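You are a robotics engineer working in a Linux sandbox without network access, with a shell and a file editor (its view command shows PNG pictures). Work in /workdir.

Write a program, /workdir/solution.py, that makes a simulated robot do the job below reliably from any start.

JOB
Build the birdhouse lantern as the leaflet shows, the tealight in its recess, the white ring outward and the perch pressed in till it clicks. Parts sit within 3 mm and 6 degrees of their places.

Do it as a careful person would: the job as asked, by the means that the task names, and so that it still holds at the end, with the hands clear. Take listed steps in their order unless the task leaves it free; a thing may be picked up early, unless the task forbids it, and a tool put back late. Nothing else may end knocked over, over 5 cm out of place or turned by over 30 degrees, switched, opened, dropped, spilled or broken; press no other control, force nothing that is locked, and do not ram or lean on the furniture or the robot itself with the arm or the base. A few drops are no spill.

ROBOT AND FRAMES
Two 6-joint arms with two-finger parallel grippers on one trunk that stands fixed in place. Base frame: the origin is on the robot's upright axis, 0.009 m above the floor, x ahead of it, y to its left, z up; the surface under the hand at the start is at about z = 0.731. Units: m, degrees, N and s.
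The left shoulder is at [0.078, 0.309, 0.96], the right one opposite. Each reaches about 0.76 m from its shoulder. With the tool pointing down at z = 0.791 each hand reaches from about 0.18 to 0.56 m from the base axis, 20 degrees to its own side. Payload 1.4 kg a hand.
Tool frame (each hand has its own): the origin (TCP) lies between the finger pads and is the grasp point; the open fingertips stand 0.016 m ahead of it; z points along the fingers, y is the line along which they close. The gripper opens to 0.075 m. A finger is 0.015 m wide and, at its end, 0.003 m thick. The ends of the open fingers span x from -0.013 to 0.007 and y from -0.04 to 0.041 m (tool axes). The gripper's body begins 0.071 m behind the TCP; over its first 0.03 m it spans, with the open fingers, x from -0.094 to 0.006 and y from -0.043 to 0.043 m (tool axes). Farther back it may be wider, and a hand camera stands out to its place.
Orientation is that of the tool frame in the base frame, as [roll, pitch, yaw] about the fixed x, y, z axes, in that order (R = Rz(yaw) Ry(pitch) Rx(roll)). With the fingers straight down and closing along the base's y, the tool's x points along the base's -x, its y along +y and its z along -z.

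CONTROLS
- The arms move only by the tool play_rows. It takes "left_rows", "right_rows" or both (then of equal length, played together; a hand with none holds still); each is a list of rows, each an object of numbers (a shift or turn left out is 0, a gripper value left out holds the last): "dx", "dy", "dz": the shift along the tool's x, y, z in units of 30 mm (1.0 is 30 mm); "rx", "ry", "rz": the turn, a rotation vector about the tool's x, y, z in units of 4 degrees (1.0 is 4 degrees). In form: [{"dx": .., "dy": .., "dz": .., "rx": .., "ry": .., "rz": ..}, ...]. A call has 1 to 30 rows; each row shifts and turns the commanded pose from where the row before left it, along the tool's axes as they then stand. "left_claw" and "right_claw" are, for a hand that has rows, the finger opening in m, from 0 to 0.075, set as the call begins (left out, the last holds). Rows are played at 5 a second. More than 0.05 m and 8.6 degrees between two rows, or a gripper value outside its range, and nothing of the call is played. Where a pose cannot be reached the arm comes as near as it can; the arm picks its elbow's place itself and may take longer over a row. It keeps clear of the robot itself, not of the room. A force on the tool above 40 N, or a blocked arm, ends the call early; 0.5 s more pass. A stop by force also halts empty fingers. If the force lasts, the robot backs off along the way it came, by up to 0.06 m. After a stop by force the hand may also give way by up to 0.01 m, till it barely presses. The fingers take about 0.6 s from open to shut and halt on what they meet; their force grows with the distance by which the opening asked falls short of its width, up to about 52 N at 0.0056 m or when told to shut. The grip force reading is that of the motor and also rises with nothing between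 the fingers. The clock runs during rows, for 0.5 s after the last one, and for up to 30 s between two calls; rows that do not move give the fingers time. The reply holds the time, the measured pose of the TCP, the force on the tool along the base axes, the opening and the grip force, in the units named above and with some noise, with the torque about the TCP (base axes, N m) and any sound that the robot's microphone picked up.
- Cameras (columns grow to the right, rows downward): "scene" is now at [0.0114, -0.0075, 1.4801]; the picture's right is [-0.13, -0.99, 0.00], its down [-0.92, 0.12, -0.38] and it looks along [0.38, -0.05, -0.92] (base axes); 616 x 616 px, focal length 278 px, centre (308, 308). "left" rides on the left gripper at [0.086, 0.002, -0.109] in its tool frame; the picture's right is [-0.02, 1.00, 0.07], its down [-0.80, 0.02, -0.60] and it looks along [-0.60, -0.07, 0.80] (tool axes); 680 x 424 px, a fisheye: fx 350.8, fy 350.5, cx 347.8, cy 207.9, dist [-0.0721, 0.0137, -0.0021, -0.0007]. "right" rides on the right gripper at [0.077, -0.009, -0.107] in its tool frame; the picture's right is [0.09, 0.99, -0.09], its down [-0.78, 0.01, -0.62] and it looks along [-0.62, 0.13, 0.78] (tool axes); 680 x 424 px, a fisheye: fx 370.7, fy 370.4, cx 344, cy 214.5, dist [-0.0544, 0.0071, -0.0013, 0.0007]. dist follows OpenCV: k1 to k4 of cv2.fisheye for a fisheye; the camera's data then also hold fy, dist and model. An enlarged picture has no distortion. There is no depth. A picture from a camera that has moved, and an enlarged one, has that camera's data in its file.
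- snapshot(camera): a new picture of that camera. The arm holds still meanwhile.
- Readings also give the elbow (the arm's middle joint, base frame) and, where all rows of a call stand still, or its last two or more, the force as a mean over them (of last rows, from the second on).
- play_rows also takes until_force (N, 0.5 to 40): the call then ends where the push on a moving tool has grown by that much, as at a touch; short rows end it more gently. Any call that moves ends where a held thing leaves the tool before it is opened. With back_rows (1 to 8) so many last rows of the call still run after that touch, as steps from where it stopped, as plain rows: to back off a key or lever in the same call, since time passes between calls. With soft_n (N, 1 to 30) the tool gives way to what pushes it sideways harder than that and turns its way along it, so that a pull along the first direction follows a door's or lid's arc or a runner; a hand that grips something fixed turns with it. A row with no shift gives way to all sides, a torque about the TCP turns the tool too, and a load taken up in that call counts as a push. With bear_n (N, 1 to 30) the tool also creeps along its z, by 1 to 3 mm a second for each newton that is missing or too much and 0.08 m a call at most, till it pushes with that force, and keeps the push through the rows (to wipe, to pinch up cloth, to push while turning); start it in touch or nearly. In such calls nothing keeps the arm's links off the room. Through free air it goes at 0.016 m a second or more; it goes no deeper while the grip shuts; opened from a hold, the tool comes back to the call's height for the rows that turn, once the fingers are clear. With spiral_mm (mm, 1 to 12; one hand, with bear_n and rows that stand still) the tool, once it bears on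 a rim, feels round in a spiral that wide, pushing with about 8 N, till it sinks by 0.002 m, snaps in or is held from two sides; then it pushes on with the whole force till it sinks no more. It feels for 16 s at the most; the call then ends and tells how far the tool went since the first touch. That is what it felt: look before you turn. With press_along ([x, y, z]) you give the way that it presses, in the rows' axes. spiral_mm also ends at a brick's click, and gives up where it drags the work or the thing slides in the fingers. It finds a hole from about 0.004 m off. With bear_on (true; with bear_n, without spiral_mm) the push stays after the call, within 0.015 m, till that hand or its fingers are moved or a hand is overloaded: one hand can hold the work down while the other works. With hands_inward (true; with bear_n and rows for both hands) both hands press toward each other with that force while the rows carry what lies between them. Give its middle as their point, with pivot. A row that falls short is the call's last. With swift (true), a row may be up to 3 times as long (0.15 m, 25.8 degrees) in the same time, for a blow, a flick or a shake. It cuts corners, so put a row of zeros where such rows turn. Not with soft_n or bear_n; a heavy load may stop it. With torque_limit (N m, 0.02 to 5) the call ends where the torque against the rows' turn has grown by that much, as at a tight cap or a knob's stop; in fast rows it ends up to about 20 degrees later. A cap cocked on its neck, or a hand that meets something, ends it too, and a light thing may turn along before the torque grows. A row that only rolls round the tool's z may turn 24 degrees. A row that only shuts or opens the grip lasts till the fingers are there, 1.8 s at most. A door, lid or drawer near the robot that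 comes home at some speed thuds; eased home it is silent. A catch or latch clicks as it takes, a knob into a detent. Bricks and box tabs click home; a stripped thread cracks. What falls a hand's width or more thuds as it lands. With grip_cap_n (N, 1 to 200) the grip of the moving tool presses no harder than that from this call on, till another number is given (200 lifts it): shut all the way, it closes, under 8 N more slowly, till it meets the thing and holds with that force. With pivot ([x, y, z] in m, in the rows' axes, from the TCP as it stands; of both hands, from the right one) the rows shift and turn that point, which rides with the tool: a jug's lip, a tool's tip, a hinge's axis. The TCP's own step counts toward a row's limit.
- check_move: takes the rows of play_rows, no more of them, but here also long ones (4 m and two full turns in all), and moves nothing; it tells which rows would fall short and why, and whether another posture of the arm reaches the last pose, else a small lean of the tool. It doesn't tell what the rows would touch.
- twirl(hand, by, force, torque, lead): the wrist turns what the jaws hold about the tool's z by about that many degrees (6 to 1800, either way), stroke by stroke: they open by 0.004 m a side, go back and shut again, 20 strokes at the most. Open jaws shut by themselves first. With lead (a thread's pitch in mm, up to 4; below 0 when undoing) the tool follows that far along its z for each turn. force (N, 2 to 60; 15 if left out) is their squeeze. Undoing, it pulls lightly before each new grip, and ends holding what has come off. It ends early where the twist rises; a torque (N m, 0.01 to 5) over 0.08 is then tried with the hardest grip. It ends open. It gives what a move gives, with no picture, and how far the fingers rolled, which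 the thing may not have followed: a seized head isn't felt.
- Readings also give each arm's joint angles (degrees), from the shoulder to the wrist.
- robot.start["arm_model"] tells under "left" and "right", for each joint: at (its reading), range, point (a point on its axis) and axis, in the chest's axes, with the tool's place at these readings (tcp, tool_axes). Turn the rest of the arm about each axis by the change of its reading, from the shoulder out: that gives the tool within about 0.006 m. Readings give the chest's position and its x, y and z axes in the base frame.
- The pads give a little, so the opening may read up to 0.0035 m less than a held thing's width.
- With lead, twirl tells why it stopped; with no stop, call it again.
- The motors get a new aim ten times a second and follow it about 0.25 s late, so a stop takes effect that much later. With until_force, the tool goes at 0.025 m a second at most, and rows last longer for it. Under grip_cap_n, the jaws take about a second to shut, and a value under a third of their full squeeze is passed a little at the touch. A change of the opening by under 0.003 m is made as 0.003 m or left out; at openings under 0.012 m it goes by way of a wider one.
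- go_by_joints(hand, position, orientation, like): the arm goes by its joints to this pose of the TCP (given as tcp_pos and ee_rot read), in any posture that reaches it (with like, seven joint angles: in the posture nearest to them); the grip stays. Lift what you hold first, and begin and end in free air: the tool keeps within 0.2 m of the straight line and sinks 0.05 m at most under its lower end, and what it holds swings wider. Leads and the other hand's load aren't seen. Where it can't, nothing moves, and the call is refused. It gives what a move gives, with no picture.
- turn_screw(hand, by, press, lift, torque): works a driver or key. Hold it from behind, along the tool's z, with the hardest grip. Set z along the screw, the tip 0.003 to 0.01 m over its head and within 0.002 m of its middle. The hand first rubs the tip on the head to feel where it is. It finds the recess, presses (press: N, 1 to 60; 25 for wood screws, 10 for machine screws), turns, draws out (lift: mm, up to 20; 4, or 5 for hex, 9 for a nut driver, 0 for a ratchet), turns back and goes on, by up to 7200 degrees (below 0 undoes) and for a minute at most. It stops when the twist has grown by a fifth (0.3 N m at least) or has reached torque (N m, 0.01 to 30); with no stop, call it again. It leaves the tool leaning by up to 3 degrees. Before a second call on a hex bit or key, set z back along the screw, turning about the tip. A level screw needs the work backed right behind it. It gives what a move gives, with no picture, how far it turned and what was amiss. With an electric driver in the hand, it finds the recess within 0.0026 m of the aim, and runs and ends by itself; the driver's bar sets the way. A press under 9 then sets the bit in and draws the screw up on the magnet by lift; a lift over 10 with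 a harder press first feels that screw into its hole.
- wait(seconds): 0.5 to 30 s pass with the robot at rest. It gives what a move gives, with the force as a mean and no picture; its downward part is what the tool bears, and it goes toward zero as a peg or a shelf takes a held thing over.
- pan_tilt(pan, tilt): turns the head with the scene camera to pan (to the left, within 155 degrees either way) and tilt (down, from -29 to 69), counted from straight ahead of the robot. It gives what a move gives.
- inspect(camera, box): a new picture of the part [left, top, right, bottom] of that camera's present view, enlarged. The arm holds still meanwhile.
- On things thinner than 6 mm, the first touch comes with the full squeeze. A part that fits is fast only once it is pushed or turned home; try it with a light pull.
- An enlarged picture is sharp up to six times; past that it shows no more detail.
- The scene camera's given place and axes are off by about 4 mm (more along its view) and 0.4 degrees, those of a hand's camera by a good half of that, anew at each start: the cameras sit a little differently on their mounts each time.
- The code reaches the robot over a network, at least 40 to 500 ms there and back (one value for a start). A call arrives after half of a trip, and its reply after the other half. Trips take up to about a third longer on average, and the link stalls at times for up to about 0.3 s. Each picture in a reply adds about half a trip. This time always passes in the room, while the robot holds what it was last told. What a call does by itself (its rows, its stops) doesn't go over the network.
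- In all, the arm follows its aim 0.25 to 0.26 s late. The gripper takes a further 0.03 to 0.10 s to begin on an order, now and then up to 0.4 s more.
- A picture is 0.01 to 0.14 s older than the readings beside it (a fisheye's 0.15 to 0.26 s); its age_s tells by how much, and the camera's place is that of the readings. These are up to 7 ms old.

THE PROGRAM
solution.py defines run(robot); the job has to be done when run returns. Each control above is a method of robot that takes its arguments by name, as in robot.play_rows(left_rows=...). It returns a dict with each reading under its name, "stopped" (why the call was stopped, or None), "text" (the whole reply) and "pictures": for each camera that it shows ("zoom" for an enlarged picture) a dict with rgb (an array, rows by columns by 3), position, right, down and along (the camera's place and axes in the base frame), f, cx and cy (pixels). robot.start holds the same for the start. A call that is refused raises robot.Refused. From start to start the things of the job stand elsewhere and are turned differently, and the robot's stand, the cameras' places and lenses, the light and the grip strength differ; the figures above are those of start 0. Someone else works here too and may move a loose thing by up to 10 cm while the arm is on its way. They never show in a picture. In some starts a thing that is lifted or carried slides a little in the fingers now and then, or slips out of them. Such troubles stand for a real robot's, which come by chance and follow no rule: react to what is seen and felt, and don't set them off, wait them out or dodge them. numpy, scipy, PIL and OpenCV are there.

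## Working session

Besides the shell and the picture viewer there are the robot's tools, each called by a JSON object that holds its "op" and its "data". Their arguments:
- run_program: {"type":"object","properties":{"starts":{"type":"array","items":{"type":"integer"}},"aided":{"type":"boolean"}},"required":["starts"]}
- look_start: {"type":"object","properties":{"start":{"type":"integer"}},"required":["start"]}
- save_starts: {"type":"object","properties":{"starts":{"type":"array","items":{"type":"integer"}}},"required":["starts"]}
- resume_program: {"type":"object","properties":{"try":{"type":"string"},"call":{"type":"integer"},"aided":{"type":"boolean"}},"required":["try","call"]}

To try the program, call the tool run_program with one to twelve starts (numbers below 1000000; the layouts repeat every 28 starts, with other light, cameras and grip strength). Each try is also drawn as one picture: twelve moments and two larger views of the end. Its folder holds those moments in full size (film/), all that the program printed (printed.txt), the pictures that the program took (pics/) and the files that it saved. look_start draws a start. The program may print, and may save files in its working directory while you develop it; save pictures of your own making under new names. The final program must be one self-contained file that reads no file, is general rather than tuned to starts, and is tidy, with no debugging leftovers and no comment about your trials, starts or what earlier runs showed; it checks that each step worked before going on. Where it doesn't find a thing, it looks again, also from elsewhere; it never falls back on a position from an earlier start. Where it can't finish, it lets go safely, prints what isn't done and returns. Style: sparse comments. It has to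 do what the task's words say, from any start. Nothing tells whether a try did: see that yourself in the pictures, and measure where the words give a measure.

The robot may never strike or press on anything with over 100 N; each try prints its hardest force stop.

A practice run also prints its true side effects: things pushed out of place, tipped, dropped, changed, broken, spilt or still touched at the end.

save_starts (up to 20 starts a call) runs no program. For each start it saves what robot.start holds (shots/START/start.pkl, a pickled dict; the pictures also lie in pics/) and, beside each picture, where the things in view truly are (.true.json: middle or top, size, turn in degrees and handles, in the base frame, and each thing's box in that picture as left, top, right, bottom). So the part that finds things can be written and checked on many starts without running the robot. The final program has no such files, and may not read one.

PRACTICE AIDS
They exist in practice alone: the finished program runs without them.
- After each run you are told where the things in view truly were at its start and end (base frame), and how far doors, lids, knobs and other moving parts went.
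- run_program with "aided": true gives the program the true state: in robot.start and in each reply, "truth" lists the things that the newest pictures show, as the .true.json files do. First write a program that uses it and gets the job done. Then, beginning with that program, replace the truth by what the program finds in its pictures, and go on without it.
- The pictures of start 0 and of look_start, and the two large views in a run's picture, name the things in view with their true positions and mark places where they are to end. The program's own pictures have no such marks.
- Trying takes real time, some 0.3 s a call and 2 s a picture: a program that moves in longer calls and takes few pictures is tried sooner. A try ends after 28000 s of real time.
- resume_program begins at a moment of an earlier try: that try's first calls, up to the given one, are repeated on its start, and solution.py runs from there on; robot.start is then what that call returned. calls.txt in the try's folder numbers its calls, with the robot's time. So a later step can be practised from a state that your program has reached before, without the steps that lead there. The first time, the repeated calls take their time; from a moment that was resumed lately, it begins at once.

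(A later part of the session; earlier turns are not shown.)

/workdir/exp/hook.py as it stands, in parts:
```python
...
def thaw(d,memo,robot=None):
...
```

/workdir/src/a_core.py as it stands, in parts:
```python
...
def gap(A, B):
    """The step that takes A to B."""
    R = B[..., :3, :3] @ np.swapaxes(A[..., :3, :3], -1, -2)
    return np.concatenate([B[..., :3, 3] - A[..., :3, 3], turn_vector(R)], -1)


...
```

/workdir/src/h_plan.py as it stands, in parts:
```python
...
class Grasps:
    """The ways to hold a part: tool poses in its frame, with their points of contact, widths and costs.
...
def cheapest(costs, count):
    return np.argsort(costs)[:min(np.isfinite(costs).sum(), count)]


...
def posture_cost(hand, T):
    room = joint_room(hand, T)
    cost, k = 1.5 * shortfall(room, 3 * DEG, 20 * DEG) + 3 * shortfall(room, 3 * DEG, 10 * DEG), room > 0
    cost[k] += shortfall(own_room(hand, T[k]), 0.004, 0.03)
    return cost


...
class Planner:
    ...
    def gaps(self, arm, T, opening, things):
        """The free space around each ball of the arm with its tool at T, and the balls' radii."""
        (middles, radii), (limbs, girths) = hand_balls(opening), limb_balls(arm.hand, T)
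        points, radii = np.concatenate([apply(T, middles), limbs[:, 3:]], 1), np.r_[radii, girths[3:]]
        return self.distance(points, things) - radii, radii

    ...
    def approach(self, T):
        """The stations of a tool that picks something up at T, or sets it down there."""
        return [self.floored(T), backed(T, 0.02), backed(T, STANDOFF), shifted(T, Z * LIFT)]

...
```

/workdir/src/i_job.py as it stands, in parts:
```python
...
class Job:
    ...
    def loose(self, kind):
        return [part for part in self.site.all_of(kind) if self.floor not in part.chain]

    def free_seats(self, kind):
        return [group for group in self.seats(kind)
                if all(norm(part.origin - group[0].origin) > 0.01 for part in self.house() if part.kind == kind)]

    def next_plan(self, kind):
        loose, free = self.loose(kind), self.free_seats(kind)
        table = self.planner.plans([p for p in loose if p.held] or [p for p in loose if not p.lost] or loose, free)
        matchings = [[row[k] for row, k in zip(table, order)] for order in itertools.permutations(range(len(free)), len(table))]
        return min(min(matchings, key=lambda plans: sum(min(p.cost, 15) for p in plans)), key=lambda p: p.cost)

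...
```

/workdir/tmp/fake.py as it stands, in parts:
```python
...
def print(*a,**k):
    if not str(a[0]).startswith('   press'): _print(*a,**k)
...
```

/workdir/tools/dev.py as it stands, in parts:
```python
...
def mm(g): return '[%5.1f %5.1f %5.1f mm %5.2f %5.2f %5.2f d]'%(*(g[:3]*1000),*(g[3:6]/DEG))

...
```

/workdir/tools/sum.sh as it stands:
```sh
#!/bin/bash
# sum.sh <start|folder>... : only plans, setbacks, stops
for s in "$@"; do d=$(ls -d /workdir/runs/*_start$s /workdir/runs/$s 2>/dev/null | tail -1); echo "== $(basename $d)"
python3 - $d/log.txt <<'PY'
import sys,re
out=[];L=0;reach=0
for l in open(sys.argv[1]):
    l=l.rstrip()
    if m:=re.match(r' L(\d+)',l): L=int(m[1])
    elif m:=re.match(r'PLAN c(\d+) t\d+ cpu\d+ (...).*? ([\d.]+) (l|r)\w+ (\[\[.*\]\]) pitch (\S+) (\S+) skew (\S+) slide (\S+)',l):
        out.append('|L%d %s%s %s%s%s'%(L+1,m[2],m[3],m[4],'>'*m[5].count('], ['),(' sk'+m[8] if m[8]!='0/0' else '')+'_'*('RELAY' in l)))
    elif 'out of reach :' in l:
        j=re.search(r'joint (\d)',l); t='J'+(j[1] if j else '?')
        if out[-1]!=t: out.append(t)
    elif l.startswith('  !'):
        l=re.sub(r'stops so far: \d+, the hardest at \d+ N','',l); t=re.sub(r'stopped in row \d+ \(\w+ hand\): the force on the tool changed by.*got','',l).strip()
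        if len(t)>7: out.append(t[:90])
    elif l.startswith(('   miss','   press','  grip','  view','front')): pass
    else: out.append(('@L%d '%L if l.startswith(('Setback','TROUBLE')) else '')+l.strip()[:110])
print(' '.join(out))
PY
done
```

{"op": "run_program", "data": {"starts": [446,474,459,470,463,466,454]}}

```text
start 446: the program ran to its end; ended at 967 s after 676 calls; force stops 0; side effects: none; picture: runs/072_start446/film.png
truly, at the start (base frame, m): birdhouse floor middle [0.341, -0.016, 0.755], turned 88.0 degrees; corner post middle [0.496, 0.281, 0.796], turned 109.0 degrees; corner post middle [0.557, 0.302, 0.796], turned -161.0 degrees; corner post middle [0.515, 0.225, 0.796], turned -166.0 degrees; corner post middle [0.577, 0.246, 0.796], turned -161.0 degrees; entrance wall middle [0.575, -0.2, 0.813], turned -100.0 degrees; low wall middle [0.513, -0.189, 0.791], turned 80.0 degrees; low wall middle [0.494, -0.298, 0.791], turned 80.0 degrees; gable wall middle [0.556, -0.309, 0.813], turned -100.0 degrees; roof middle [0.387, 0.192, 0.784], turned -83.0 degrees; wooden bird middle [0.526, 0.024, 0.771], turned 6.0 degrees; battery tealight middle [0.779, 0.181, 0.765], turned 104.0 degrees; perch middle [0.484, -0.019, 0.754], turned -125.0 degrees; warp roller middle [0.365, 0.462, 0.763], turned -20.0 degrees; bead cup middle [0.378, 0.621, 0.758], turned -51.0 degrees; warp roller middle [0.447, 0.45, 0.763], turned -11.0 degrees
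truly, at the end (base frame, m): birdhouse floor middle [0.34, -0.096, 0.755], turned 68.0 degrees; corner post middle [0.283, -0.126, 0.796], turned 155.0 degrees; corner post middle [0.36, -0.158, 0.796], turned -111.0 degrees; corner post middle [0.321, -0.035, 0.796], turned 70.0 degrees; entrance wall middle [0.378, -0.112, 0.824], turned 68.0 degrees; low wall middle [0.359, -0.05, 0.802], turned -23.0 degrees; low wall middle [0.321, -0.142, 0.802], turned 158.0 degrees; gable wall middle [0.303, -0.08, 0.824], turned -112.0 degrees; roof middle [0.341, -0.097, 0.869], turned -113.0 degrees; wooden bird middle [0.339, -0.101, 0.919], turned 66.0 degrees; perch middle [0.395, -0.119, 0.802], turned 67.0 degrees; napkin holder middle [0.352, -0.495, 0.76], turned -96.0 degrees; warp roller middle [0.365, 0.462, 0.763], turned -20.0 degrees; bead cup middle [0.378, 0.621, 0.758], turned -51.0 degrees; thumb nut middle [0.383, 0.714, 0.754], turned -67.0 degrees

start 474: the program ran to its end; ended at 993 s after 699 calls; force stops 0; side effects: none; picture: runs/072_start474/film.png
truly, at the start (base frame, m): birdhouse floor middle [0.341, -0.016, 0.755], turned 88.0 degrees; corner post middle [0.496, 0.281, 0.796], turned 109.0 degrees; corner post middle [0.557, 0.302, 0.796], turned -161.0 degrees; corner post middle [0.515, 0.225, 0.796], turned -166.0 degrees; corner post middle [0.577, 0.246, 0.796], turned -161.0 degrees; entrance wall middle [0.575, -0.2, 0.813], turned -100.0 degrees; low wall middle [0.513, -0.189, 0.791], turned 80.0 degrees; low wall middle [0.494, -0.298, 0.791], turned 80.0 degrees; gable wall middle [0.556, -0.309, 0.813], turned -100.0 degrees; roof middle [0.387, 0.192, 0.784], turned -83.0 degrees; wooden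 bird middle [0.526, 0.024, 0.771], turned 6.0 degrees; battery tealight middle [0.779, 0.181, 0.765], turned 104.0 degrees; perch middle [0.484, -0.019, 0.754], turned -125.0 degrees; warp roller middle [0.365, 0.462, 0.763], turned -20.0 degrees; warp roller middle [0.447, 0.45, 0.763], turned -11.0 degrees; bead cup middle [0.378, 0.621, 0.758], turned -51.0 degrees
truly, at the end (base frame, m): birdhouse floor middle [0.336, -0.093, 0.755], turned 68.0 degrees; corner post middle [0.393, -0.062, 0.796], turned -24.0 degrees; corner post middle [0.28, -0.123, 0.796], turned 156.0 degrees; corner post middle [0.316, -0.031, 0.796], turned 71.0 degrees; entrance wall middle [0.374, -0.108, 0.824], turned 68.0 degrees; low wall middle [0.355, -0.046, 0.802], turned -21.0 degrees; low wall middle [0.319, -0.139, 0.802], turned -21.0 degrees; gable wall middle [0.298, -0.077, 0.824], turned -112.0 degrees; roof middle [0.336, -0.092, 0.869], turned -112.0 degrees; wooden bird middle [0.334, -0.096, 0.919], turned 67.0 degrees; perch middle [0.391, -0.115, 0.802], turned 68.0 degrees; warp roller middle [0.365, 0.462, 0.763], turned -20.0 degrees; napkin holder middle [0.352, -0.495, 0.76], turned -96.0 degrees; bead cup middle [0.378, 0.621, 0.758], turned -51.0 degrees; thumb nut middle [0.383, 0.714, 0.754], turned -67.0 degrees

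start 459: the program ran to its end; ended at 1560 s after 1150 calls; force stops 0; side effects: none; picture: runs/072_start459/film.png
truly, at the start (base frame, m): birdhouse floor middle [0.522, -0.152, 0.74], turned -120.0 degrees; corner post middle [0.567, 0.176, 0.781], turned 163.0 degrees; corner post middle [0.627, 0.154, 0.781], turned 76.0 degrees; corner post middle [0.547, 0.122, 0.781], turned -22.0 degrees; corner post middle [0.607, 0.1, 0.781], turned 160.0 degrees; entrance wall middle [0.581, -0.353, 0.797], turned -120.0 degrees; low wall middle [0.527, -0.322, 0.776], turned 60.0 degrees; low wall middle [0.474, -0.416, 0.776], turned 60.0 degrees; gable wall middle [0.527, -0.447, 0.797], turned -120.0 degrees; roof middle [0.395, 0.042, 0.768], turned -89.0 degrees; wooden bird middle [0.687, -0.15, 0.756], turned -157.0 degrees; battery tealight middle [0.729, 0.08, 0.75], turned 162.0 degrees; perch middle [0.326, -0.185, 0.739], turned -88.0 degrees; bead cup middle [0.44, 0.466, 0.743], turned -124.0 degrees; warp roller middle [0.437, 0.338, 0.749], turned -3.0 degrees; thumb nut middle [0.553, 0.566, 0.74], turned -149.0 degrees
truly, at the end (base frame, m): birdhouse floor middle [0.454, -0.158, 0.74], turned -117.0 degrees; corner post middle [0.396, -0.183, 0.781], turned 152.0 degrees; corner post middle [0.44, -0.097, 0.781], turned 65.0 degrees; corner post middle [0.468, -0.22, 0.781], turned -114.0 degrees; corner post middle [0.512, -0.134, 0.781], turned -30.0 degrees; entrance wall middle [0.418, -0.14, 0.807], turned -117.0 degrees; low wall middle [0.432, -0.201, 0.786], turned -27.0 degrees; roof middle [0.454, -0.159, 0.852], turned -117.0 degrees; wooden bird middle [0.456, -0.155, 0.901], turned -118.0 degrees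; battery tealight middle [0.455, -0.157, 0.761], turned -23.0 degrees; perch middle [0.402, -0.132, 0.786], turned -117.0 degrees; napkin holder middle [0.308, -0.6, 0.745], turned -102.0 degrees

start 470: the program ran to its end; ended at 961 s after 812 calls; force stops 0; side effects: none; picture: runs/072_start470/film.png
truly, at the start (base frame, m): birdhouse floor middle [0.427, 0.008, 0.75], turned 3.0 degrees; corner post middle [0.483, 0.328, 0.789], turned 105.0 degrees; corner post middle [0.542, 0.344, 0.789], turned 104.0 degrees; corner post middle [0.497, 0.274, 0.789], turned -84.0 degrees; corner post middle [0.557, 0.29, 0.789], turned 11.0 degrees; entrance wall middle [0.62, -0.135, 0.805], turned -82.0 degrees; low wall middle [0.561, -0.144, 0.784], turned 98.0 degrees; low wall middle [0.576, -0.247, 0.784], turned 98.0 degrees; gable wall middle [0.635, -0.239, 0.805], turned -82.0 degrees; roof middle [0.368, 0.216, 0.778], turned 44.0 degrees; wooden bird middle [0.389, -0.24, 0.765], turned -15.0 degrees; battery tealight middle [0.742, 0.388, 0.76], turned -110.0 degrees; perch middle [0.541, -0.055, 0.749], turned -82.0 degrees; warp roller middle [0.247, 0.442, 0.759], turned 3.0 degrees; warp roller middle [0.358, 0.445, 0.759], turned 25.0 degrees; bead cup middle [0.256, 0.621, 0.753], turned -121.0 degrees
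truly, at the end (base frame, m): birdhouse floor middle [0.427, 0.01, 0.75], turned 4.0 degrees; corner post middle [0.384, -0.032, 0.789], turned -175.0 degrees; corner post middle [0.471, 0.052, 0.789], turned 6.0 degrees; corner post middle [0.379, 0.046, 0.789], turned 91.0 degrees; entrance wall middle [0.431, -0.029, 0.815], turned 4.0 degrees; low wall middle [0.381, 0.007, 0.795], turned 94.0 degrees; low wall middle [0.474, 0.014, 0.795], turned 94.0 degrees; gable wall middle [0.425, 0.048, 0.815], turned -176.0 degrees; roof middle [0.428, 0.009, 0.858], turned 4.0 degrees; wooden bird middle [0.424, 0.009, 0.905], turned 4.0 degrees; battery tealight middle [0.427, 0.009, 0.77], turned -63.0 degrees; perch middle [0.432, -0.046, 0.794], turned 4.0 degrees; warp roller middle [0.247, 0.442, 0.759], turned 3.0 degrees; bead cup middle [0.256, 0.621, 0.753], turned -121.0 degrees; thumb nut middle [0.254, 0.713, 0.75], turned -100.0 degrees; warp roller middle [0.358, 0.445, 0.759], turned 25.0 degrees

start 463: the program ran to its end; ended at 1189 s after 697 calls; force stops 0; side effects: none; picture: runs/072_start463/film.png
truly, at the start (base frame, m): birdhouse floor middle [0.501, -0.071, 0.752], turned -117.0 degrees; corner post middle [0.49, -0.222, 0.797], turned 46.0 degrees; corner post middle [0.534, -0.276, 0.797], turned -141.0 degrees; corner post middle [0.441, -0.263, 0.797], turned 39.0 degrees; corner post middle [0.485, -0.317, 0.797], turned 129.0 degrees; entrance wall middle [0.678, 0.018, 0.815], turned -121.0 degrees; low wall middle [0.681, 0.154, 0.792], turned 59.0 degrees; low wall middle [0.622, 0.051, 0.792], turned 59.0 degrees; gable wall middle [0.739, 0.119, 0.815], turned -121.0 degrees; roof middle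 [0.553, 0.17, 0.784], turned 60.0 degrees; wooden bird middle [0.324, -0.065, 0.77], turned -152.0 degrees; battery tealight middle [0.579, -0.169, 0.763], turned -142.0 degrees; perch middle [0.377, -0.203, 0.751], turned -118.0 degrees; bead handle middle [0.27, -0.578, 0.763], turned -25.0 degrees; bead handle middle [0.369, -0.513, 0.763], turned -27.0 degrees; napkin holder middle [0.156, -0.411, 0.758], turned -129.0 degrees
truly, at the end (base frame, m): birdhouse floor middle [0.502, -0.072, 0.752], turned -117.0 degrees; corner post middle [0.487, -0.004, 0.797], turned 65.0 degrees; corner post middle [0.518, -0.139, 0.797], turned -115.0 degrees; corner post middle [0.566, -0.045, 0.797], turned -30.0 degrees; corner post middle [0.438, -0.099, 0.797], turned 151.0 degrees; entrance wall middle [0.462, -0.051, 0.826], turned -117.0 degrees; low wall middle [0.479, -0.119, 0.803], turned -27.0 degrees; low wall middle [0.527, -0.025, 0.803], turned -27.0 degrees; gable wall middle [0.542, -0.091, 0.826], turned 63.0 degrees; roof middle [0.503, -0.072, 0.875], turned 63.0 degrees; wooden bird middle [0.506, -0.067, 0.929], turned -118.0 degrees; battery tealight middle [0.502, -0.072, 0.775], turned -109.0 degrees; perch middle [0.445, -0.043, 0.803], turned -117.0 degrees; napkin holder middle [0.156, -0.411, 0.758], turned -129.0 degrees; bead handle middle [0.27, -0.578, 0.763], turned -25.0 degrees; bead handle middle [0.369, -0.513, 0.763], turned -27.0 degrees

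start 466: the program ran to its end; ended at 1100 s after 741 calls; force stops 0; side effects: none; picture: runs/072_start466/film.png
truly, at the start (base frame, m): birdhouse floor middle [0.523, -0.062, 0.741], turned 152.0 degrees; corner post middle [0.419, -0.338, 0.785], turned 57.0 degrees; corner post middle [0.367, -0.294, 0.785], turned 148.0 degrees; corner post middle [0.459, -0.291, 0.785], turned 137.0 degrees; corner post middle [0.407, -0.247, 0.785], turned -32.0 degrees; entrance wall middle [0.698, 0.16, 0.802], turned 64.0 degrees; low wall middle [0.707, 0.027, 0.779], turned -116.0 degrees; low wall middle [0.758, 0.131, 0.779], turned -116.0 degrees; gable wall middle [0.647, 0.056, 0.802], turned 64.0 degrees; roof middle [0.548, 0.181, 0.772], turned 52.0 degrees; wooden bird middle [0.35, 0.027, 0.758], turned -25.0 degrees; battery tealight middle [0.308, -0.167, 0.752], turned -88.0 degrees; perch middle [0.386, -0.068, 0.74], turned -100.0 degrees; post rack middle [0.447, -0.253, 0.741], turned 49.0 degrees; bead handle middle [0.344, -0.444, 0.751], turned -30.0 degrees; napkin holder middle [0.131, -0.411, 0.747], turned -128.0 degrees
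truly, at the end (base frame, m): birdhouse floor middle [0.525, -0.059, 0.741], turned 152.0 degrees; corner post middle [0.5, 0.004, 0.785], turned 60.0 degrees; corner post middle [0.459, -0.073, 0.785], turned 153.0 degrees; corner post middle [0.551, -0.121, 0.785], turned -121.0 degrees; corner post middle [0.591, -0.045, 0.785], turned -25.0 degrees; entrance wall middle [0.504, -0.097, 0.813], turned -28.0 degrees; low wall middle [0.571, -0.083, 0.791], turned -118.0 degrees; low wall middle [0.48, -0.035, 0.791], turned 62.0 degrees; gable wall middle [0.545, -0.021, 0.813], turned -28.0 degrees; roof middle [0.525, -0.058, 0.861], turned 152.0 degrees; wooden bird middle [0.521, -0.057, 0.913], turned -28.0 degrees; battery tealight middle [0.526, -0.059, 0.763], turned -21.0 degrees; perch middle [0.496, -0.114, 0.79], turned -28.0 degrees; napkin holder middle [0.131, -0.411, 0.747], turned -128.0 degrees; bead handle middle [0.308, -0.549, 0.751], turned -46.0 degrees; bead handle middle [0.344, -0.444, 0.751], turned -30.0 degrees

start 454: the program ran to its end; ended at 1139 s after 962 calls; force stops 0; side effects: none; picture: runs/072_start454/film.png
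truly, at the start (base frame, m): birdhouse floor middle [0.472, -0.078, 0.754], turned 40.0 degrees; corner post middle [0.675, 0.106, 0.795], turned 56.0 degrees; corner post middle [0.728, 0.069, 0.795], turned -41.0 degrees; corner post middle [0.642, 0.057, 0.795], turned -26.0 degrees; corner post middle [0.695, 0.021, 0.795], turned 146.0 degrees; entrance wall middle [0.453, -0.283, 0.811], turned -124.0 degrees; low wall middle [0.401, -0.249, 0.79], turned 56.0 degrees; low wall middle [0.341, -0.34, 0.79], turned 56.0 degrees; gable wall middle [0.393, -0.374, 0.811], turned -124.0 degrees; roof middle [0.527, 0.122, 0.783], turned -108.0 degrees; wooden bird middle [0.372, 0.029, 0.769], turned -3.0 degrees; battery tealight middle [0.342, -0.129, 0.764], turned 137.0 degrees; perch middle [0.298, -0.08, 0.753], turned -129.0 degrees; wall rack middle [0.399, -0.313, 0.755], turned -124.0 degrees; warp roller middle [0.609, 0.323, 0.762], turned -39.0 degrees; leaflet middle [0.601, -0.375, 0.886], turned -129.0 degrees
truly, at the end (base frame, m): birdhouse floor middle [0.481, -0.08, 0.754], turned 39.0 degrees; corner post middle [0.494, -0.018, 0.795], turned 40.0 degrees; corner post middle [0.545, -0.082, 0.795], turned -54.0 degrees; corner post middle [0.468, -0.143, 0.795], turned -139.0 degrees; corner post middle [0.417, -0.079, 0.795], turned 127.0 degrees; entrance wall middle [0.456, -0.048, 0.822], turned -141.0 degrees; low wall middle [0.442, -0.111, 0.801], turned -52.0 degrees; gable wall middle [0.507, -0.112, 0.822], turned -141.0 degrees; roof middle [0.482, -0.081, 0.867], turned -142.0 degrees; wooden bird middle [0.485, -0.077, 0.916], turned -143.0 degrees; battery tealight middle [0.48, -0.08, 0.775], turned 175.0 degrees;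 perch middle [0.445, -0.034, 0.8], turned -141.0 degrees; bead handle middle [0.227, -0.549, 0.764], turned -55.0 degrees; napkin holder middle [0.059, -0.422, 0.76], turned -133.0 degrees; bead handle middle [0.192, -0.641, 0.764], turned -66.0 degrees; leaflet middle [0.227, -0.838, 0.886], turned -132.0 degrees
```

```bash
cd /workdir; bash tools/sum.sh 446 474 459 470 463 466 454
```

```text
== 072_start446
DRAG c17 tealight left [-120.    0.] 8N !c34 the left forearm leant on something, up to 4 N !c35 the left forearm leant on something, up to 9 N !c36 the left forearm leant on something, up to 10 N HUNT c47 tealight / 5 15 85 None [701. 178. 761.] lean 0  2s dragged [-92.3 -3.2 5.2 | 0.0 -0.0 -7.5] DRAG c47 tealight left [-26.  15.] 8N dragged [-21.8 6.7 0.2 | -0.0 0.0 -1.1] |L5 tea2.7 l |L13 pos0.0 l |L21 pos0.0 l |L29 pos0.0 l |L37 pos0.1 l |L45 low0.1 r |L54 low0.2 r SHOVE c368 floor low r 0.0 (0 -80 -22) shoved (4 -75 -22) |L66 ent3.4 r sk0/3 |L76 gab0.5 r sk0/-3 |L84 per7.3 r !c552 heard: snap |L96 roo0.2 l ROOF off -0.8 |L105 bir1.2 r ROOF off -1.0 UNDONE [] END calls 676 scale 0.978 level 0.7568
== 072_start474
DRAG c17 tealight left [-120.    0.] 8N HUNT c61 tealight / 4 6 82 None [734. 185. 753.] lean 0  2s dragged [-44.8 -0.6 -2.5 | 0.0 -0.0 -1.0] DRAG c61 tealight left [-60.   0.] 8N dragged [-44.6 -1.2 0.0 | 0.0 -0.0 -1.8] |L11 tea4.3 l |L19 pos0.0 l |L27 pos0.0 l |L37 pos0.1 l |L45 pos0.1 l |L55 low0.1 r |L63 low0.1 r SHOVE c420 floor low r 0.0 (0 -80 -22) shoved (-0 -77 -21) |L73 ent1.8 r sk0/3 |L81 gab0.3 r |L89 per7.7 r !c604 heard: snap |L102 roo0.2 l ROOF off -0.7 |L111 bir1.4 r ROOF off 0.2 UNDONE [] END calls 699 scale 0.979 level 0.7478
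== 072_start459
DRAG c17 tealight left [ -90. -156.] 8N HUNT c46 tealight / 17 12 81 None [718.  53. 752.] lean 0  2s dragged [0.7 -25.9 -3.6 | -0.0 -0.0 6.6] DRAG c46 tealight left [ -90. -156.] 8N dragged [-79.0 -146.7 0.2 | 0.0 0.0 1.9] |L5 tea2.8 r @L32 Setback: the tealight does not go in |L33 tea3.9 r_ |L35 tea0.1 r |L43 pos0.1 l |L53 pos0.5 l |L61 pos0.8 r |L71 pos8.3 l>> |L99 low0.1 r |L107 low0.3 r SHOVE c791 floor low r 0.0 (-80 0 0) shoved (-72 -3 2) |L120 ent0.4 r |L128 gab0.0 r |L136 per7.8 l_ |L141 per7.1 l_ |L146 per7.1 l_ |L151 per7.1 l_ DRAG c983 perch left [-30.   0.] 0N HUNT c1010 perch / 3 7 7 7 5 18 92 None [380. -47. 739.] lean 0  2s dragged [-15.1 8.0 0.3 | 0.0 -0.0 -12.2] |L158 per3.4 l !c1056 heard: snap |L167 roo0.1 r ROOF off -0.6 |L176 bir1.9 r ROOF off -0.6 UNDONE [] END calls 1150 scale 0.957 level 0.7321
== 072_start470
DRAG c17 tealight left [-90.   0.] 8N dragged [-73.9 -6.1 -0.1 | 0.0 -0.0 -3.5] |L3 tea3.0 l |L11 pos0.0 l |L20 pos0.0 l |L30 pos0.0 l |L38 pos0.1 l SHOVE c281 wall rack low r 0.9 (-40 0 -21) shoved (-39 -2 -21) |L52 low0.0 r |L64 low0.2 r |L73 ent5.6 r> |L94 gab0.1 r |L106 per15.8 r_ |L111 per2.1 r !c718 heard: snap |L120 roo0.2 l ROOF off -0.9 |L129 bir0.1 r ROOF off -0.9 UNDONE [] END calls 812 scale 0.924 level 0.7464
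== 072_start463
|L1 tea0.5 r |L11 pos0.0 r |L20 pos0.0 r |L28 pos0.1 r |L36 pos0.4 r |L46 roo1.9 l SHOVE c266 wall rack ent r 4.5 (-78 45 -45) shoved (-69 41 -46) |L53 low0.2 l |L61 low0.5 l |L69 gab10.5 l> sk0/11 SHOVE c443 wall rack ent r 1.7 (-17 10 -21) shoved (-21 10 -20) |L82 ent1.3 r |L95 per3.0 l !c591 heard: snap |L104 roo0.3 r ROOF off -0.8 |L113 bir1.9 r ROOF off -0.3 UNDONE [] END calls 697 scale 1.052 level 0.7460
== 072_start466
|L1 tea0.2 r |L12 pos0.0 r |L20 pos0.1 r |L30 pos0.1 r |L40 pos0.2 r |L48 roo1.5 l SHOVE c285 wall rack gab r 9.7 (-78 45 -45) shoved (-70 37 -46) |L55 low3.2 r |L63 low8.3 l> sk0/-12 |L74 ent3.1 l SHOVE c466 wall rack gab l 0.7 (-35 20 -21) shoved (-36 26 -21) SHOVE c492 wall rack gab l 1.4 (-40 0 -21) shoved (-34 8 -20) |L86 gab2.8 l sk-5/0 |L98 per4.6 r !c646 heard: snap |L108 roo0.3 r ROOF off -0.4 |L117 bir2.4 l ROOF off -0.3 UNDONE [] END calls 741 scale 1.028 level 0.7393
== 072_start454
|L1 tea0.1 r @L1 Setback: the tealight is not where it was HUNT c33 tealight / 16 88 None [ 266. -143.  756.] lean 0  2s |L2 tea0.1 r SHOVE c74 post rack pos l 2.3 (-17 10 9) shoved (-10 9 10) |L13 pos0.1 l |L43 pos1.9 l |L51 pos4.2 r @L51 Setback: the post rack is not where it was |L52 pos5.7 r |L64 pos7.7 l>> |L78 low0.2 r |L86 low5.3 r> |L104 ent0.0 r |L112 gab0.1 r |L120 per4.8 r_ |L125 per2.9 l !c815 heard: snap |L135 roo0.3 l ROOF off -0.3 |L144 bir7.4 l> ROOF off -1.0 UNDONE [] END calls 962 scale 0.971 level 0.7392
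```

```bash
cd /workdir && sed -n 1,75p runs/072_start459/log.txt | cut -c1-190
```

```text
DRAG c17 tealight left [ -90. -156.] 8N
  grip c19 0.0 mm 41.2 N
 L1 c23 sl tea81 l[-0.3 2.2 4.9 | -3.3 0.5 0.3] r[1.7 5.4 2.6 | 0.0 0.0 0.2] tea[3.4 0.7 -3.0 | 0.0 -0.0 0.0]
 L2 c26 sl tea77 l[0.6 2.2 -0.5 | -0.4 0.1 0.2] tea[0.6 -0.3 -0.6 | 0.0 -0.0 0.1]
HUNT c46 tealight / 17 12 81 None [718.  53. 752.] lean 0  2s
dragged [0.7 -25.9 -3.6 | -0.0 -0.0 6.6]
DRAG c46 tealight left [ -90. -156.] 8N
  grip c48 0.0 mm 41.1 N
 L3 c52 sl tea75 l[-1.1 -2.4 0.9 | -0.5 0.1 -0.4] tea[1.2 0.1 0.5 | 0.0 0.0 -0.6]
 L4 c57 sl tea78 tea[0.1 -0.0 -0.4 | 0.0 -0.0 -0.8]
dragged [-79.0 -146.7 0.2 | 0.0 0.0 1.9]
PLAN c77 t296 cpu97 tealight 2.8 right [[0.0, 0.0, 12.0]] pitch 40 40 skew 0/0 slide 0.003 [0. 0.] 
 L5 c84 sr tea73 r[-3.1 -6.6 0.8 | -0.2 0.7 -0.4] tea[1.0 -0.2 -0.7 | -0.0 -0.0 -0.2]
 L6 c86 r tea64 r[0.1 -2.3 -0.4 | -0.3 -0.0 0.0]
  grip c89 35.1 mm 6.9 N
 L7 c91 r tea*72 tea*[-3.8 0.3 1.1 | 0.0 -0.5 -0.3]
 L8 c95 slr flo95 tea*81 l[-1.9 -2.0 -6.3 | 0.8 1.5 0.4] r[1.5 1.9 -0.7 | 1.5 -1.7 2.1] flo[1.2 -0.4 -2.4 | -0.0 0.0 0.0] tea*[1.8 0.1 -2.7 | -0.1 2.2 -0.1]
   miss [-1.8, 2.6, 22.8] [-0.6, 0.3, 1.8] [2, -4, -1]
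 L9 c100 slr flo94 tea*80 tea*[-0.7 0.0 0.7 | -0.1 -0.2 -0.0]
   miss [0.2, -0.2, 5.6] [0.1, -0.5, 0.1] [-2, 2, 2]
  !c107 stopped in row 6 (right hand): the force on the tool changed by as much as was asked; the commanded pose now lies on the row's line, as far along as the tool got
 L10 c111 lr flo89 tea*71 tea*[-0.4 -0.3 0.7 | 0.3 2.0 0.0]
   miss [1.0, -0.4, -0.7] [-0.2, 1.7, -0.3] [-1, 1, 3]
 L11 c117 slr flo95 tea*81 tea*[0.3 0.2 -1.0 | -0.4 -0.5 0.4]
   miss [-1.3, 0.5, 5.0] [0.6, -0.5, 0.1] [3, -3, -2]
 L12 c126 lr flo86 tea*74 r[1.4 -0.2 1.1 | 0.1 -0.2 -0.4] tea*[0.6 0.2 -0.5 | -0.6 2.3 0.6]
   miss [-1.4, -1.3, 0.6] [0.8, 2.2, -0.2] [-3, 3, 3]
 L13 c132 slr flo96 tea*80 tea*[-0.0 -0.1 -0.3 | 0.2 0.0 -0.2]
   miss [0.3, -0.1, 5.3] [-0.5, -0.1, 0.3] [0, 0, -2]
  !c139 stopped in row 6 (right hand): the force on the tool changed by as much as was asked; the commanded pose now lies on the row's line, as far along as the tool got
 L14 c143 lr flo86 tea*72 r[1.6 -0.5 1.0 | 0.1 -0.1 -0.7] tea*[0.1 0.1 0.0 | -0.2 0.0 0.0]
   miss [1.5, -1.1, 0.5] [0.1, -1.0, 0.1] [-1, 1, 2]
 L15 c148 slr flo95 tea*81 r[0.5 -2.3 0.1 | -0.0 0.1 -0.6] tea*[0.1 -0.2 0.4 | 0.2 0.2 0.0]
   miss [-0.9, -1.4, 4.3] [0.2, 0.4, -0.6] [-1, 0, -2]
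  !c155 stopped in row 6 (right hand): the force on the tool changed by as much as was asked; the commanded pose now lies on the row's line, as far along as the tool got
 L16 c159 lr flo88 tea*74 r[0.9 0.8 1.1 | 0.2 -0.4 0.3] tea*[0.5 -0.1 -0.3 | -0.0 -0.3 0.2]
   miss [2.0, -0.1, 0.7] [-0.1, -0.6, -0.3] [0, 0, 2]
 L17 c166 slr flo94 tea*81 tea*[-0.6 0.1 0.2 | 0.1 -0.3 -0.3]
   miss [1.5, -0.4, 6.4] [-0.6, -0.4, 0.6] [1, 0, 1]
  !c171 stopped in row 5 (right hand): the force on the tool changed by as much as was asked; the commanded pose now lies on the row's line, as far along as the tool got
 L18 c175 lr flo90 tea*72 tea*[-0.2 -0.3 0.7 | 0.4 1.1 -0.1]
   miss [1.5, 1.1, -0.1] [-0.3, 0.7, -0.6] [-2, 0, 3]
 L19 c180 slr flo95 tea*81 r[-0.8 1.6 -0.4 | 0.1 0.1 0.1] tea*[0.6 0.4 -0.5 | -0.5 -0.7 0.2]
   miss [0.1, 2.2, 4.4] [0.5, -0.2, 0.7] [1, 0, -2]
 L20 c185 lr flo88 tea*73 r[1.7 -0.0 1.4 | 0.2 -0.4 -0.2] flo[0.8 0.9 -0.0 | 0.0 0.0 0.0] tea*[0.1 -0.2 -0.5 | 0.2 0.5 -0.1]
   miss [0.9, -4.1, 0.8] [-0.3, 0.0, 0.1] [-3, 4, 6]
 L21 c192 slr flo95 tea*81 r[0.8 -2.2 -0.1 | -0.2 0.1 -0.6] tea*[-0.2 0.1 0.0 | -0.0 0.0 -0.1]
   miss [-0.6, -1.7, 5.1] [0.1, 0.3, -0.5] [-1, 0, -2]
  !c199 stopped in row 6 (right hand): the force on the tool changed by as much as was asked; the commanded pose now lies on the row's line, as far along as the tool got
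 L22 c203 lr flo89 tea*73 tea*[-0.1 -0.1 -0.3 | -0.0 -0.4 0.1]
   miss [3.4, 0.5, 0.7] [0.0, -1.2, 0.4] [0, 0, 2]
 L23 c208 slr flo94 tea*81 tea*[-0.0 0.1 0.5 | -0.1 0.1 -0.1]
   miss [0.4, 1.1, 4.8] [0.2, -0.1, 0.4] [0, -1, -2]
 L24 c217 lr flo88 tea*70 r[1.2 0.8 1.3 | 0.3 -0.0 -0.4] tea*[0.4 -0.1 -0.7 | -0.0 0.3 0.2]
   miss [0.6, -0.2, 0.6] [0.3, -0.0, -0.1] [0, 0, 5]
 L25 c223 slr flo95 tea*80 tea*[-0.5 -0.2 0.5 | 0.2 -0.4 -0.2]
   miss [0.4, -0.0, 5.2] [-0.1, -0.5, -0.0] [1, -2, -1]
  !c230 stopped in row 6 (right hand): the force on the tool changed by as much as was asked; the commanded pose now lies on the row's line, as far along as the tool got
 L26 c234 lr flo87 tea*75 r[0.6 1.1 1.0 | 0.3 -0.2 0.2] tea*[0.4 0.2 -0.3 | -0.2 0.1 -0.1]
   miss [0.4, 0.2, 0.5] [0.0, -0.2, 0.3] [-1, 0, 2]
 L27 c239 slr flo95 tea*80 tea*[-0.3 0.1 0.3 | -0.1 -0.0 0.1]
   miss [-0.1, 0.2, 5.4] [-0.1, 0.1, 0.1] [0, 0, -1]
  !c246 stopped in row 5 (right hand): the force on the tool changed by as much as was asked; the commanded pose now lies on the row's line, as far along as the tool got
 L28 c250 lr flo87 tea*74 r[0.7 1.0 1.1 | 0.3 -0.2 0.1] tea*[0.3 0.0 -0.4 | 0.0 0.0 -0.1]
   miss [0.8, -0.2, 0.5] [-0.0, -0.1, -0.1] [-1, 0, 2]
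 L29 c255 slr flo95 tea*81 tea*[-0.0 0.1 0.4 | -0.1 -0.1 -0.0]
   miss [1.1, 0.5, 5.2] [0.0, -0.3, 0.0] [-1, 0, -2]
 L30 c263 lr flo89 tea*74 r[0.8 0.6 1.1 | 0.2 -0.2 0.0] tea*[-0.1 -0.3 0.2 | 0.5 1.1 -0.2]
   miss [1.1, 0.9, 0.1] [-0.5, 0.9, -0.2] [-1, 1, 4]
 L31 c270 slr flo96 tea*81 tea*[-0.3 0.1 -0.3 | -0.1 -1.0 -0.1]
   miss [1.6, 1.2, 6.3] [0.1, -1.2, 0.5] [1, -2, -1]
  !c277 stopped in row 6 (right hand): the force on the tool changed by as much as was asked; the commanded pose now lies on the row's line, as far along as the tool got
 L32 c281 lr flo86 tea*74 tea*[0.3 0.3 -0.6 | -0.4 0.6 0.1]
   miss [0.1, -1.5, 0.4] [0.5, 0.2, 0.1] [-3, 3, 3]
Setback: the tealight does not go in
```

```bash
cd /workdir && grep -n "PLAN.*perch" runs/072_start459/log.txt; sed -n '/PLAN c[0-9]* .* perch 7.8/,/L158/p' runs/072_start459/log.txt | cut -c1-170; ls runs/072_start459/job*
```

```text
271:PLAN c903 t1986 cpu353 perch 7.8 left [[-31.0, 0.0, 0.0]] pitch -20 -20 skew 0/0 slide 0.0 [410. -50.] RELAY
278:PLAN c924 t2021 cpu360 perch 7.1 left [[-31.0, 0.0, 0.0]] pitch -20 -20 skew 0/0 slide 0.0 [410. -50.] RELAY
285:PLAN c944 t2050 cpu367 perch 7.1 left [[-31.0, 0.0, 0.0]] pitch -20 -20 skew 0/0 slide 0.0 [410. -50.] RELAY
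292:PLAN c963 t2078 cpu375 perch 7.1 left [[-31.0, 0.0, 0.0]] pitch -20 -20 skew 0/0 slide 0.0 [410. -50.] RELAY
305:PLAN c1010 t2164 cpu397 perch 3.4 left [[-31.0, 0.0, 0.0]] pitch 40 40 skew 0/0 slide 0 [ 0. -2.] 
PLAN c903 t1986 cpu353 perch 7.8 left [[-31.0, 0.0, 0.0]] pitch -20 -20 skew 0/0 slide 0.0 [410. -50.] RELAY
 L136 c908 l per97 l[-0.0 2.6 -2.3 | 0.5 0.3 0.2] per[-1.9 -2.4 -0.2 | -0.0 0.0 0.0]
 L137 c910 l per94
  grip c912 14.0 mm 54.5 N
 L138 c914 l per*91 per*[-0.7 -0.1 0.2 | 0.1 -2.4 -0.4]
 L139 c917 lr flo96 per*92 l[1.3 2.5 -0.0 | 0.4 -0.2 0.2] per*[0.5 0.0 -0.7 | 0.0 0.9 0.1]
 L140 c924 l per96 per[-0.9 -0.7 0.0 | -0.0 0.0 0.3]
PLAN c924 t2021 cpu360 perch 7.1 left [[-31.0, 0.0, 0.0]] pitch -20 -20 skew 0/0 slide 0.0 [410. -50.] RELAY
 L141 c927 l per97 per[1.4 1.0 0.0 | -0.0 0.0 0.2]
 L142 c929 l per96
  grip c932 14.0 mm 55.3 N
 L143 c934 l per*92 per*[-0.5 0.1 0.4 | 0.2 -1.7 -0.1]
 L144 c937 lr flo96 per*92 l[0.2 1.6 -0.3 | 0.3 0.1 0.2] per*[0.1 0.2 0.2 | -0.1 0.6 0.2]
 L145 c944 l per96 per[-0.9 -0.0 0.0 | -0.0 0.0 1.1]
PLAN c944 t2050 cpu367 perch 7.1 left [[-31.0, 0.0, 0.0]] pitch -20 -20 skew 0/0 slide 0.0 [410. -50.] RELAY
 L146 c947 l per97 per[1.4 1.2 0.0 | -0.0 0.0 0.2]
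 L147 c949 l per96
  grip c952 14.0 mm 55.5 N
 L148 c954 l per*91 per*[-0.5 -0.1 0.4 | 0.2 -1.1 -0.2]
 L149 c957 lr flo96 per*91 per*[0.0 0.3 0.4 | -0.3 0.5 0.1]
 L150 c963 l per97 per[0.2 -1.1 0.0 | 0.0 0.0 -0.1]
PLAN c963 t2078 cpu375 perch 7.1 left [[-31.0, 0.0, 0.0]] pitch -20 -20 skew 0/0 slide 0.0 [410. -50.] RELAY
 L151 c966 l per97 per[0.2 -0.1 0.0 | -0.0 0.0 0.2]
 L152 c968 l per97 l[-0.7 -1.2 0.5 | -0.1 -0.1 -0.0]
  grip c971 14.0 mm 55.1 N
 L153 c973 l per*93 per*[0.6 0.2 -0.3 | 0.1 -1.5 0.1]
 L154 c977 lr flo97 per*92 l[0.9 1.7 0.5 | 0.4 0.1 -0.1] per*[0.1 0.6 -0.7 | -0.5 1.0 -0.2]
 L155 c983 l per97 per[-0.3 0.1 0.0 | -0.0 0.0 0.1]
DRAG c983 perch left [-30.   0.] 0N
  grip c984 0.0 mm 41.6 N
 L156 c986 l per76 l[-0.2 1.3 -1.1 | 0.3 0.0 0.0] per[0.9 -2.7 0.0 | -0.0 0.0 0.3]
 L157 c990 l per75 per[0.7 0.3 0.0 | -0.0 0.0 -0.1]
HUNT c1010 perch / 3 7 7 7 5 18 92 None [380. -47. 739.] lean 0  2s
dragged [-15.1 8.0 0.3 | 0.0 -0.0 -12.2]
PLAN c1010 t2164 cpu397 perch 3.4 left [[-31.0, 0.0, 0.0]] pitch 40 40 skew 0/0 slide 0 [ 0. -2.] 
 L158 c1015 l per97 per[-0.1 -1.5 0.1 | -0.0 0.0 0.2]
runs/072_start459/job017.pkl
runs/072_start459/job036.pkl
runs/072_start459/job046.pkl
runs/072_start459/job067.pkl
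runs/072_start459/job077.pkl
runs/072_start459/job1000.pkl
runs/072_start459/job1010.pkl
runs/072_start459/job1022.pkl
runs/072_start459/job1062.pkl
runs/072_start459/job1102.pkl
runs/072_start459/job1139.pkl
runs/072_start459/job283.pkl
runs/072_start459/job292.pkl
runs/072_start459/job305.pkl
runs/072_start459/job341.pkl
runs/072_start459/job399.pkl
runs/072_start459/job436.pkl
runs/072_start459/job493.pkl
runs/072_start459/job681.pkl
runs/072_start459/job727.pkl
runs/072_start459/job791.pkl
runs/072_start459/job808.pkl
runs/072_start459/job817.pkl
runs/072_start459/job862.pkl
runs/072_start459/job903.pkl
runs/072_start459/job924.pkl
runs/072_start459/job944.pkl
runs/072_start459/job963.pkl
runs/072_start459/job983.pkl
```

```bash
cd /workdir && sed -n 76,100p runs/072_start459/log.txt | cut -c1-170; cat tools/look.py | head -40; python3 tools/look.py 072_start459 25 26 near
```

```text
PLAN c292 t625 cpu109 tealight 3.9 right [[-4.0, -0.0, 10.0]] pitch 22 46 skew 0/0 slide 0.0 [ 360. -300.] RELAY
 L33 c297 slr flo99 tea*76 l[3.8 1.1 0.3 | 0.2 -0.9 -0.1] r[2.0 1.2 1.1 | 1.1 -0.8 -0.3] flo[1.5 -0.3 -1.6 | -0.0 0.0 -0.0] tea*[-0.7 -0.9 1.3 | 0.7 -0.3 0.2]
 L34 c305 sr tea75 r[-2.2 1.7 0.4 | 0.5 0.5 -0.1] tea[-1.4 1.0 -0.1 | -0.0 -0.0 -1.2]
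PLAN c305 t660 cpu113 tealight 0.1 right [[0.0, 0.0, 12.0]] pitch 0 0 skew 0/0 slide 0.0015 [0. 0.] 
 L35 c309 sr tea78 r[-2.8 -2.1 0.8 | -0.6 0.7 0.2] tea[-1.0 0.7 0.1 | -0.0 -0.0 -0.9]
 L36 c311 r tea76
  grip c313 35.9 mm 5.0 N
 L37 c315 r tea*73 tea*[-2.1 -0.1 2.5 | 0.3 -1.7 0.0]
 L38 c320 slr flo97 tea*75 r[-0.1 -3.7 -0.4 | -1.1 -0.1 0.1] tea*[0.8 0.3 -1.9 | 0.1 0.3 -0.1]
   miss [2.2, 4.9, 24.6] [1.3, 0.0, -0.0] [4, 0, 1]
 L39 c325 slr flo96 tea*74 tea*[0.3 -0.0 -0.1 | -0.2 0.2 0.0]
   miss [-0.0, 0.5, 3.8] [0.4, -0.2, 0.2] [5, 1, 1]
 L40 c334 lr flo86 tea*73 tea*[0.2 -0.1 -0.0 | 0.1 -0.4 0.0]
   miss [0.3, -0.3, -2.5] [-0.3, -0.1, -0.4] [-1, -1, 1]
 L41 c337 lr flo89 tea*74 tea*[-0.3 0.2 -0.3 | -0.1 -0.3 -0.0]
   miss [0.1, -0.4, -4.1] [-0.5, -0.4, -0.5] [4, 1, 1]
 L42 c341 lr flo88 tea77 tea[0.3 0.4 0.3 | -0.2 0.2 0.0]
PLAN c341 t712 cpu119 post 0.1 left [[0.0, 0.0, 67.0]] pitch 40 40 skew 0/0 slide 0 [48. 40.] 
 L43 c346 sl posR97 pos94 pos93 pos92 pos98 l[-0.8 -2.3 -1.1 | 0.0 -0.2 0.9] pos[0.4 -0.4 0.1 | -0.5 -0.4 -0.3]
 L44 c348 l pos96
  grip c352 18.7 mm 54.9 N
 L45 c354 l pos*94 pos*[0.5 -0.8 0.6 | 0.5 -2.0 -0.5]
 L46 c359 slr flo98 tea80 pos*98 l[0.1 1.0 -1.9 | 0.7 -0.2 0.3] flo[-1.8 0.1 0.6 | -0.0 0.0 -0.1] pos*[1.1 0.3 -1.2 | 0.2 1.5 0.6]
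   miss [-2.3, -0.6, 19.7] [-1.6, 0.7, -0.2] [1, 2, 0]
 L47 c365 slr flo97 tea81 pos*97 pos*[-0.1 0.0 0.0 | -0.2 -0.0 -0.2]
"look.py run(start no. or folder) n... [raw] [big] [full] : replays looks with the present code"
import os; os.path.exists("/workdir/tmp/a.png") and os.remove("/workdir/tmp/a.png")
exec(open('/workdir/tools/dev.py').read())
ims=[]; A=sys.argv[2:]; size=800 if 'big' in A else 520
for n in [a for a in A if a.isdigit()]:
    job,(views,parts,unsure,*more)=load_look(sys.argv[1],n); s=job.site
    r=s.study(views,parts,unsure,*more) if 'raw' not in A else {}
    print(n,' '.join('%s%.0f'%(short(p),q*100) for p,q in r.items()))
    for v in views:
        ts=s.tracks(v,parts)
        for t in ts: t.search(0.0003); t.misses()
        print('   ',v.chain[-1].hand[0] if v.parent else 's',' '.join('%s %.0f/%.0f/%.0f'%(short(t.part),t.support*100,t.paint()*100,t.extent*1000) for t in ts))
        ims.append(overlay(v,[] if 'bare' in A else parts,[*s.things,*s.arms],size=size,crop=False if 'full' in A else (unsure if 'near' in A else parts),pad=40))
mont(ims,'/workdir/tmp/a.png',min(len(ims),2 if size>600 else 3))
25 flo95 tea*80
    s flo 95/100/923 tea* 100/77/67
    l flo 90/100/612 tea* 88/75/145
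    r flo 68/100/577 tea* 86/77/161
26 flo86 tea*74
    l flo 91/97/578 tea* 86/75/150
    r flo 72/100/517 tea* 90/77/162
```

View /workdir/tmp/a.png

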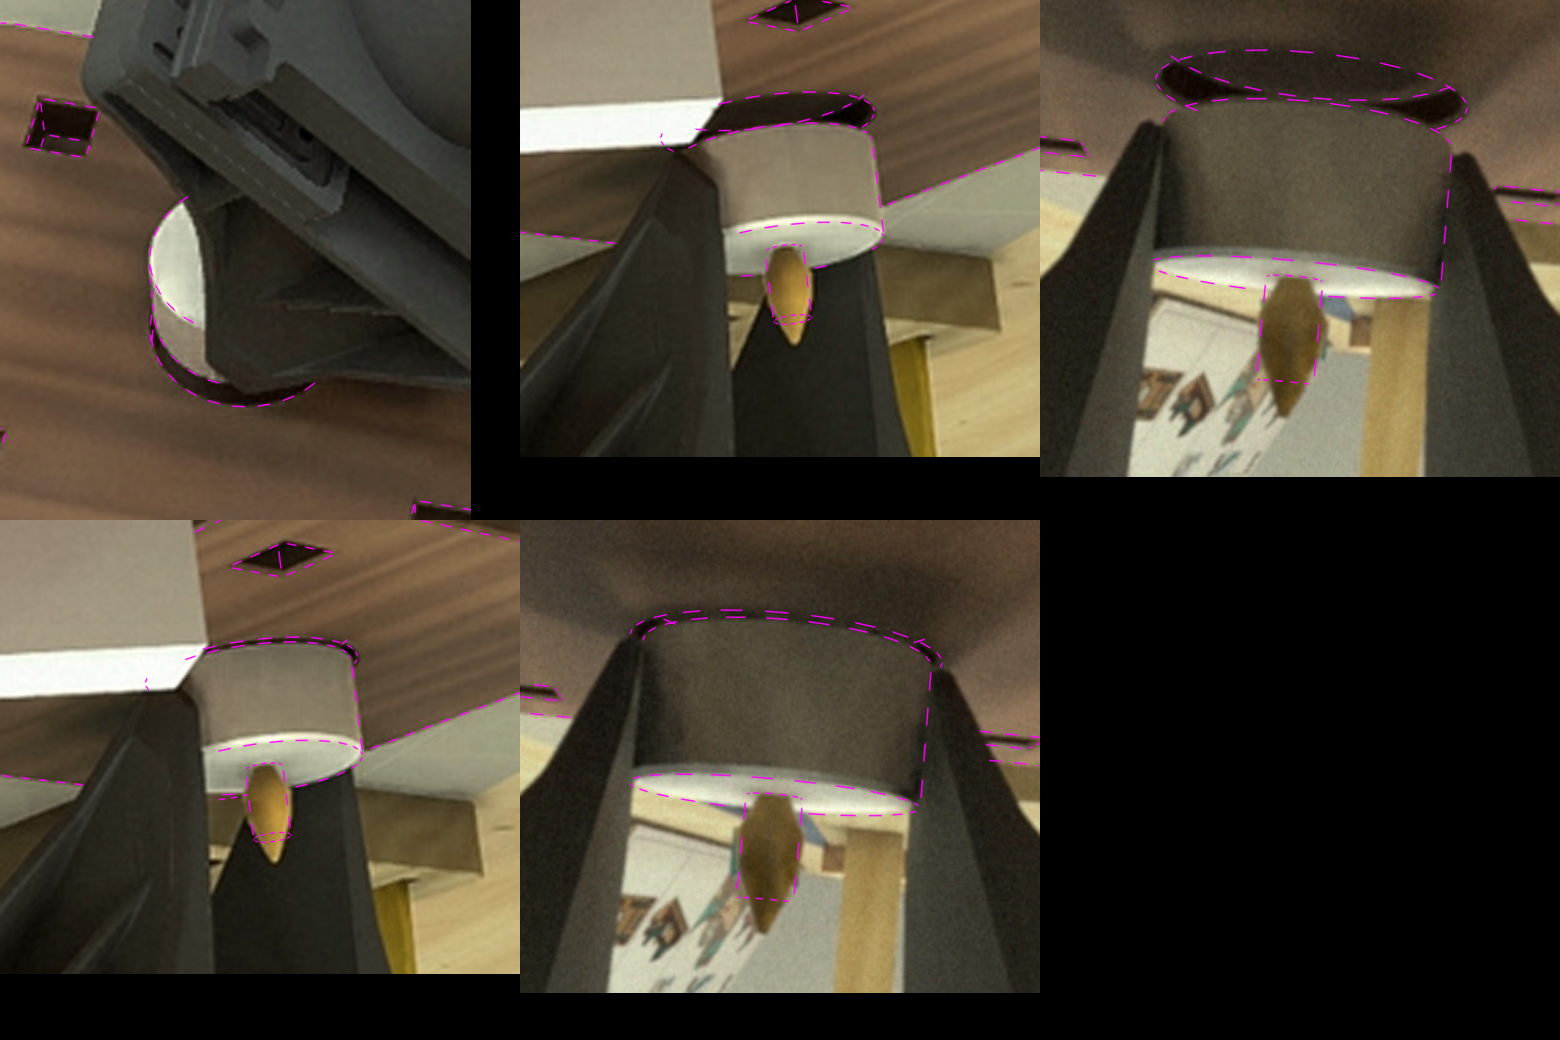

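```bash
cd /workdir && cat > tmp/r459.py <<'E'
exec(open('/workdir/tools/dev.py').read())
for f in sys.argv[1:]:
    o=thaw(pickle.load(open(f,'rb')),{},None); job=o[0]; s=job.site; pl=job.planner
    (part,)=job.loose('perch'); g=Grasps(part,pl.flops)
    picks={a:pl.picks(a,part,g) for a in s.arms}; things=[t for t in s.things if t is not part]
    places={a:pl.places(a,job.free_seats('perch')[0],g,things) for a in s.arms}
    for a in s.arms:
        k=cheapest(places[a][0],6); print(a.hand,k,places[a][0][k].round(1),picks[a][0][k].round(1))
        for T in pl.approach(part.T@g.T[k]):
            if len(k): G,r=pl.gaps(a,T,g.openings[k],s.standing); print('    ',(G[:,r<.005].min(1)*1000).round(1),(G[:,r>.005].min(1)*1000).round(1),posture_cost(a.hand,T).round(1))
    p=job.next_plan('perch'); print(p.cost,p.seat.parent,mm(gap(part.T,p.seat.T)))
E
python3 tmp/r459.py runs/072_start459/job924.pkl; grep -n "def standing" -A5 src/g_site.py
```

```text
left [ 5 41 40  4  3 39] [0.9 0.9 0.9 0.9 2.2 2.2] [inf inf inf inf inf inf]
     [   0.5 -106.9 -109.5    0.2    0.1 -108.6] [  13.1 -189.8 -173.5   -3.3  -31.2 -160.4] [ 0. inf inf  0.  0. inf]
     [   9.3 -110.  -108.9    9.1    9.1 -104.9] [  18.9 -192.9 -172.1   10.8  -18.3 -155.4] [0.  inf inf 0.  0.1 inf]
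     [  23.2 -113.8 -108.1   27.5   28.5 -100.1] [  19.9 -196.7 -171.3   28.9    1.8 -148.8] [0.  inf inf 0.  0.3 inf]
     [ 10.  -81.9 -84.5  11.9  11.9 -83.6] [   3.8 -171.7 -162.5   18.5   -9.4 -148.5] [ 0. inf inf  0.  0. inf]
right [] [] []
7.078843138285086 None [0.9 0.7 -0.1 | 0.0 -0.0 -0.3]
37:    def standing(self):
38-        return [thing for thing in self.things if not thing.held]
39-
40-    def all_of(self, kind):
41-        return [part for part in self.parts if part.kind == kind]
42-
```

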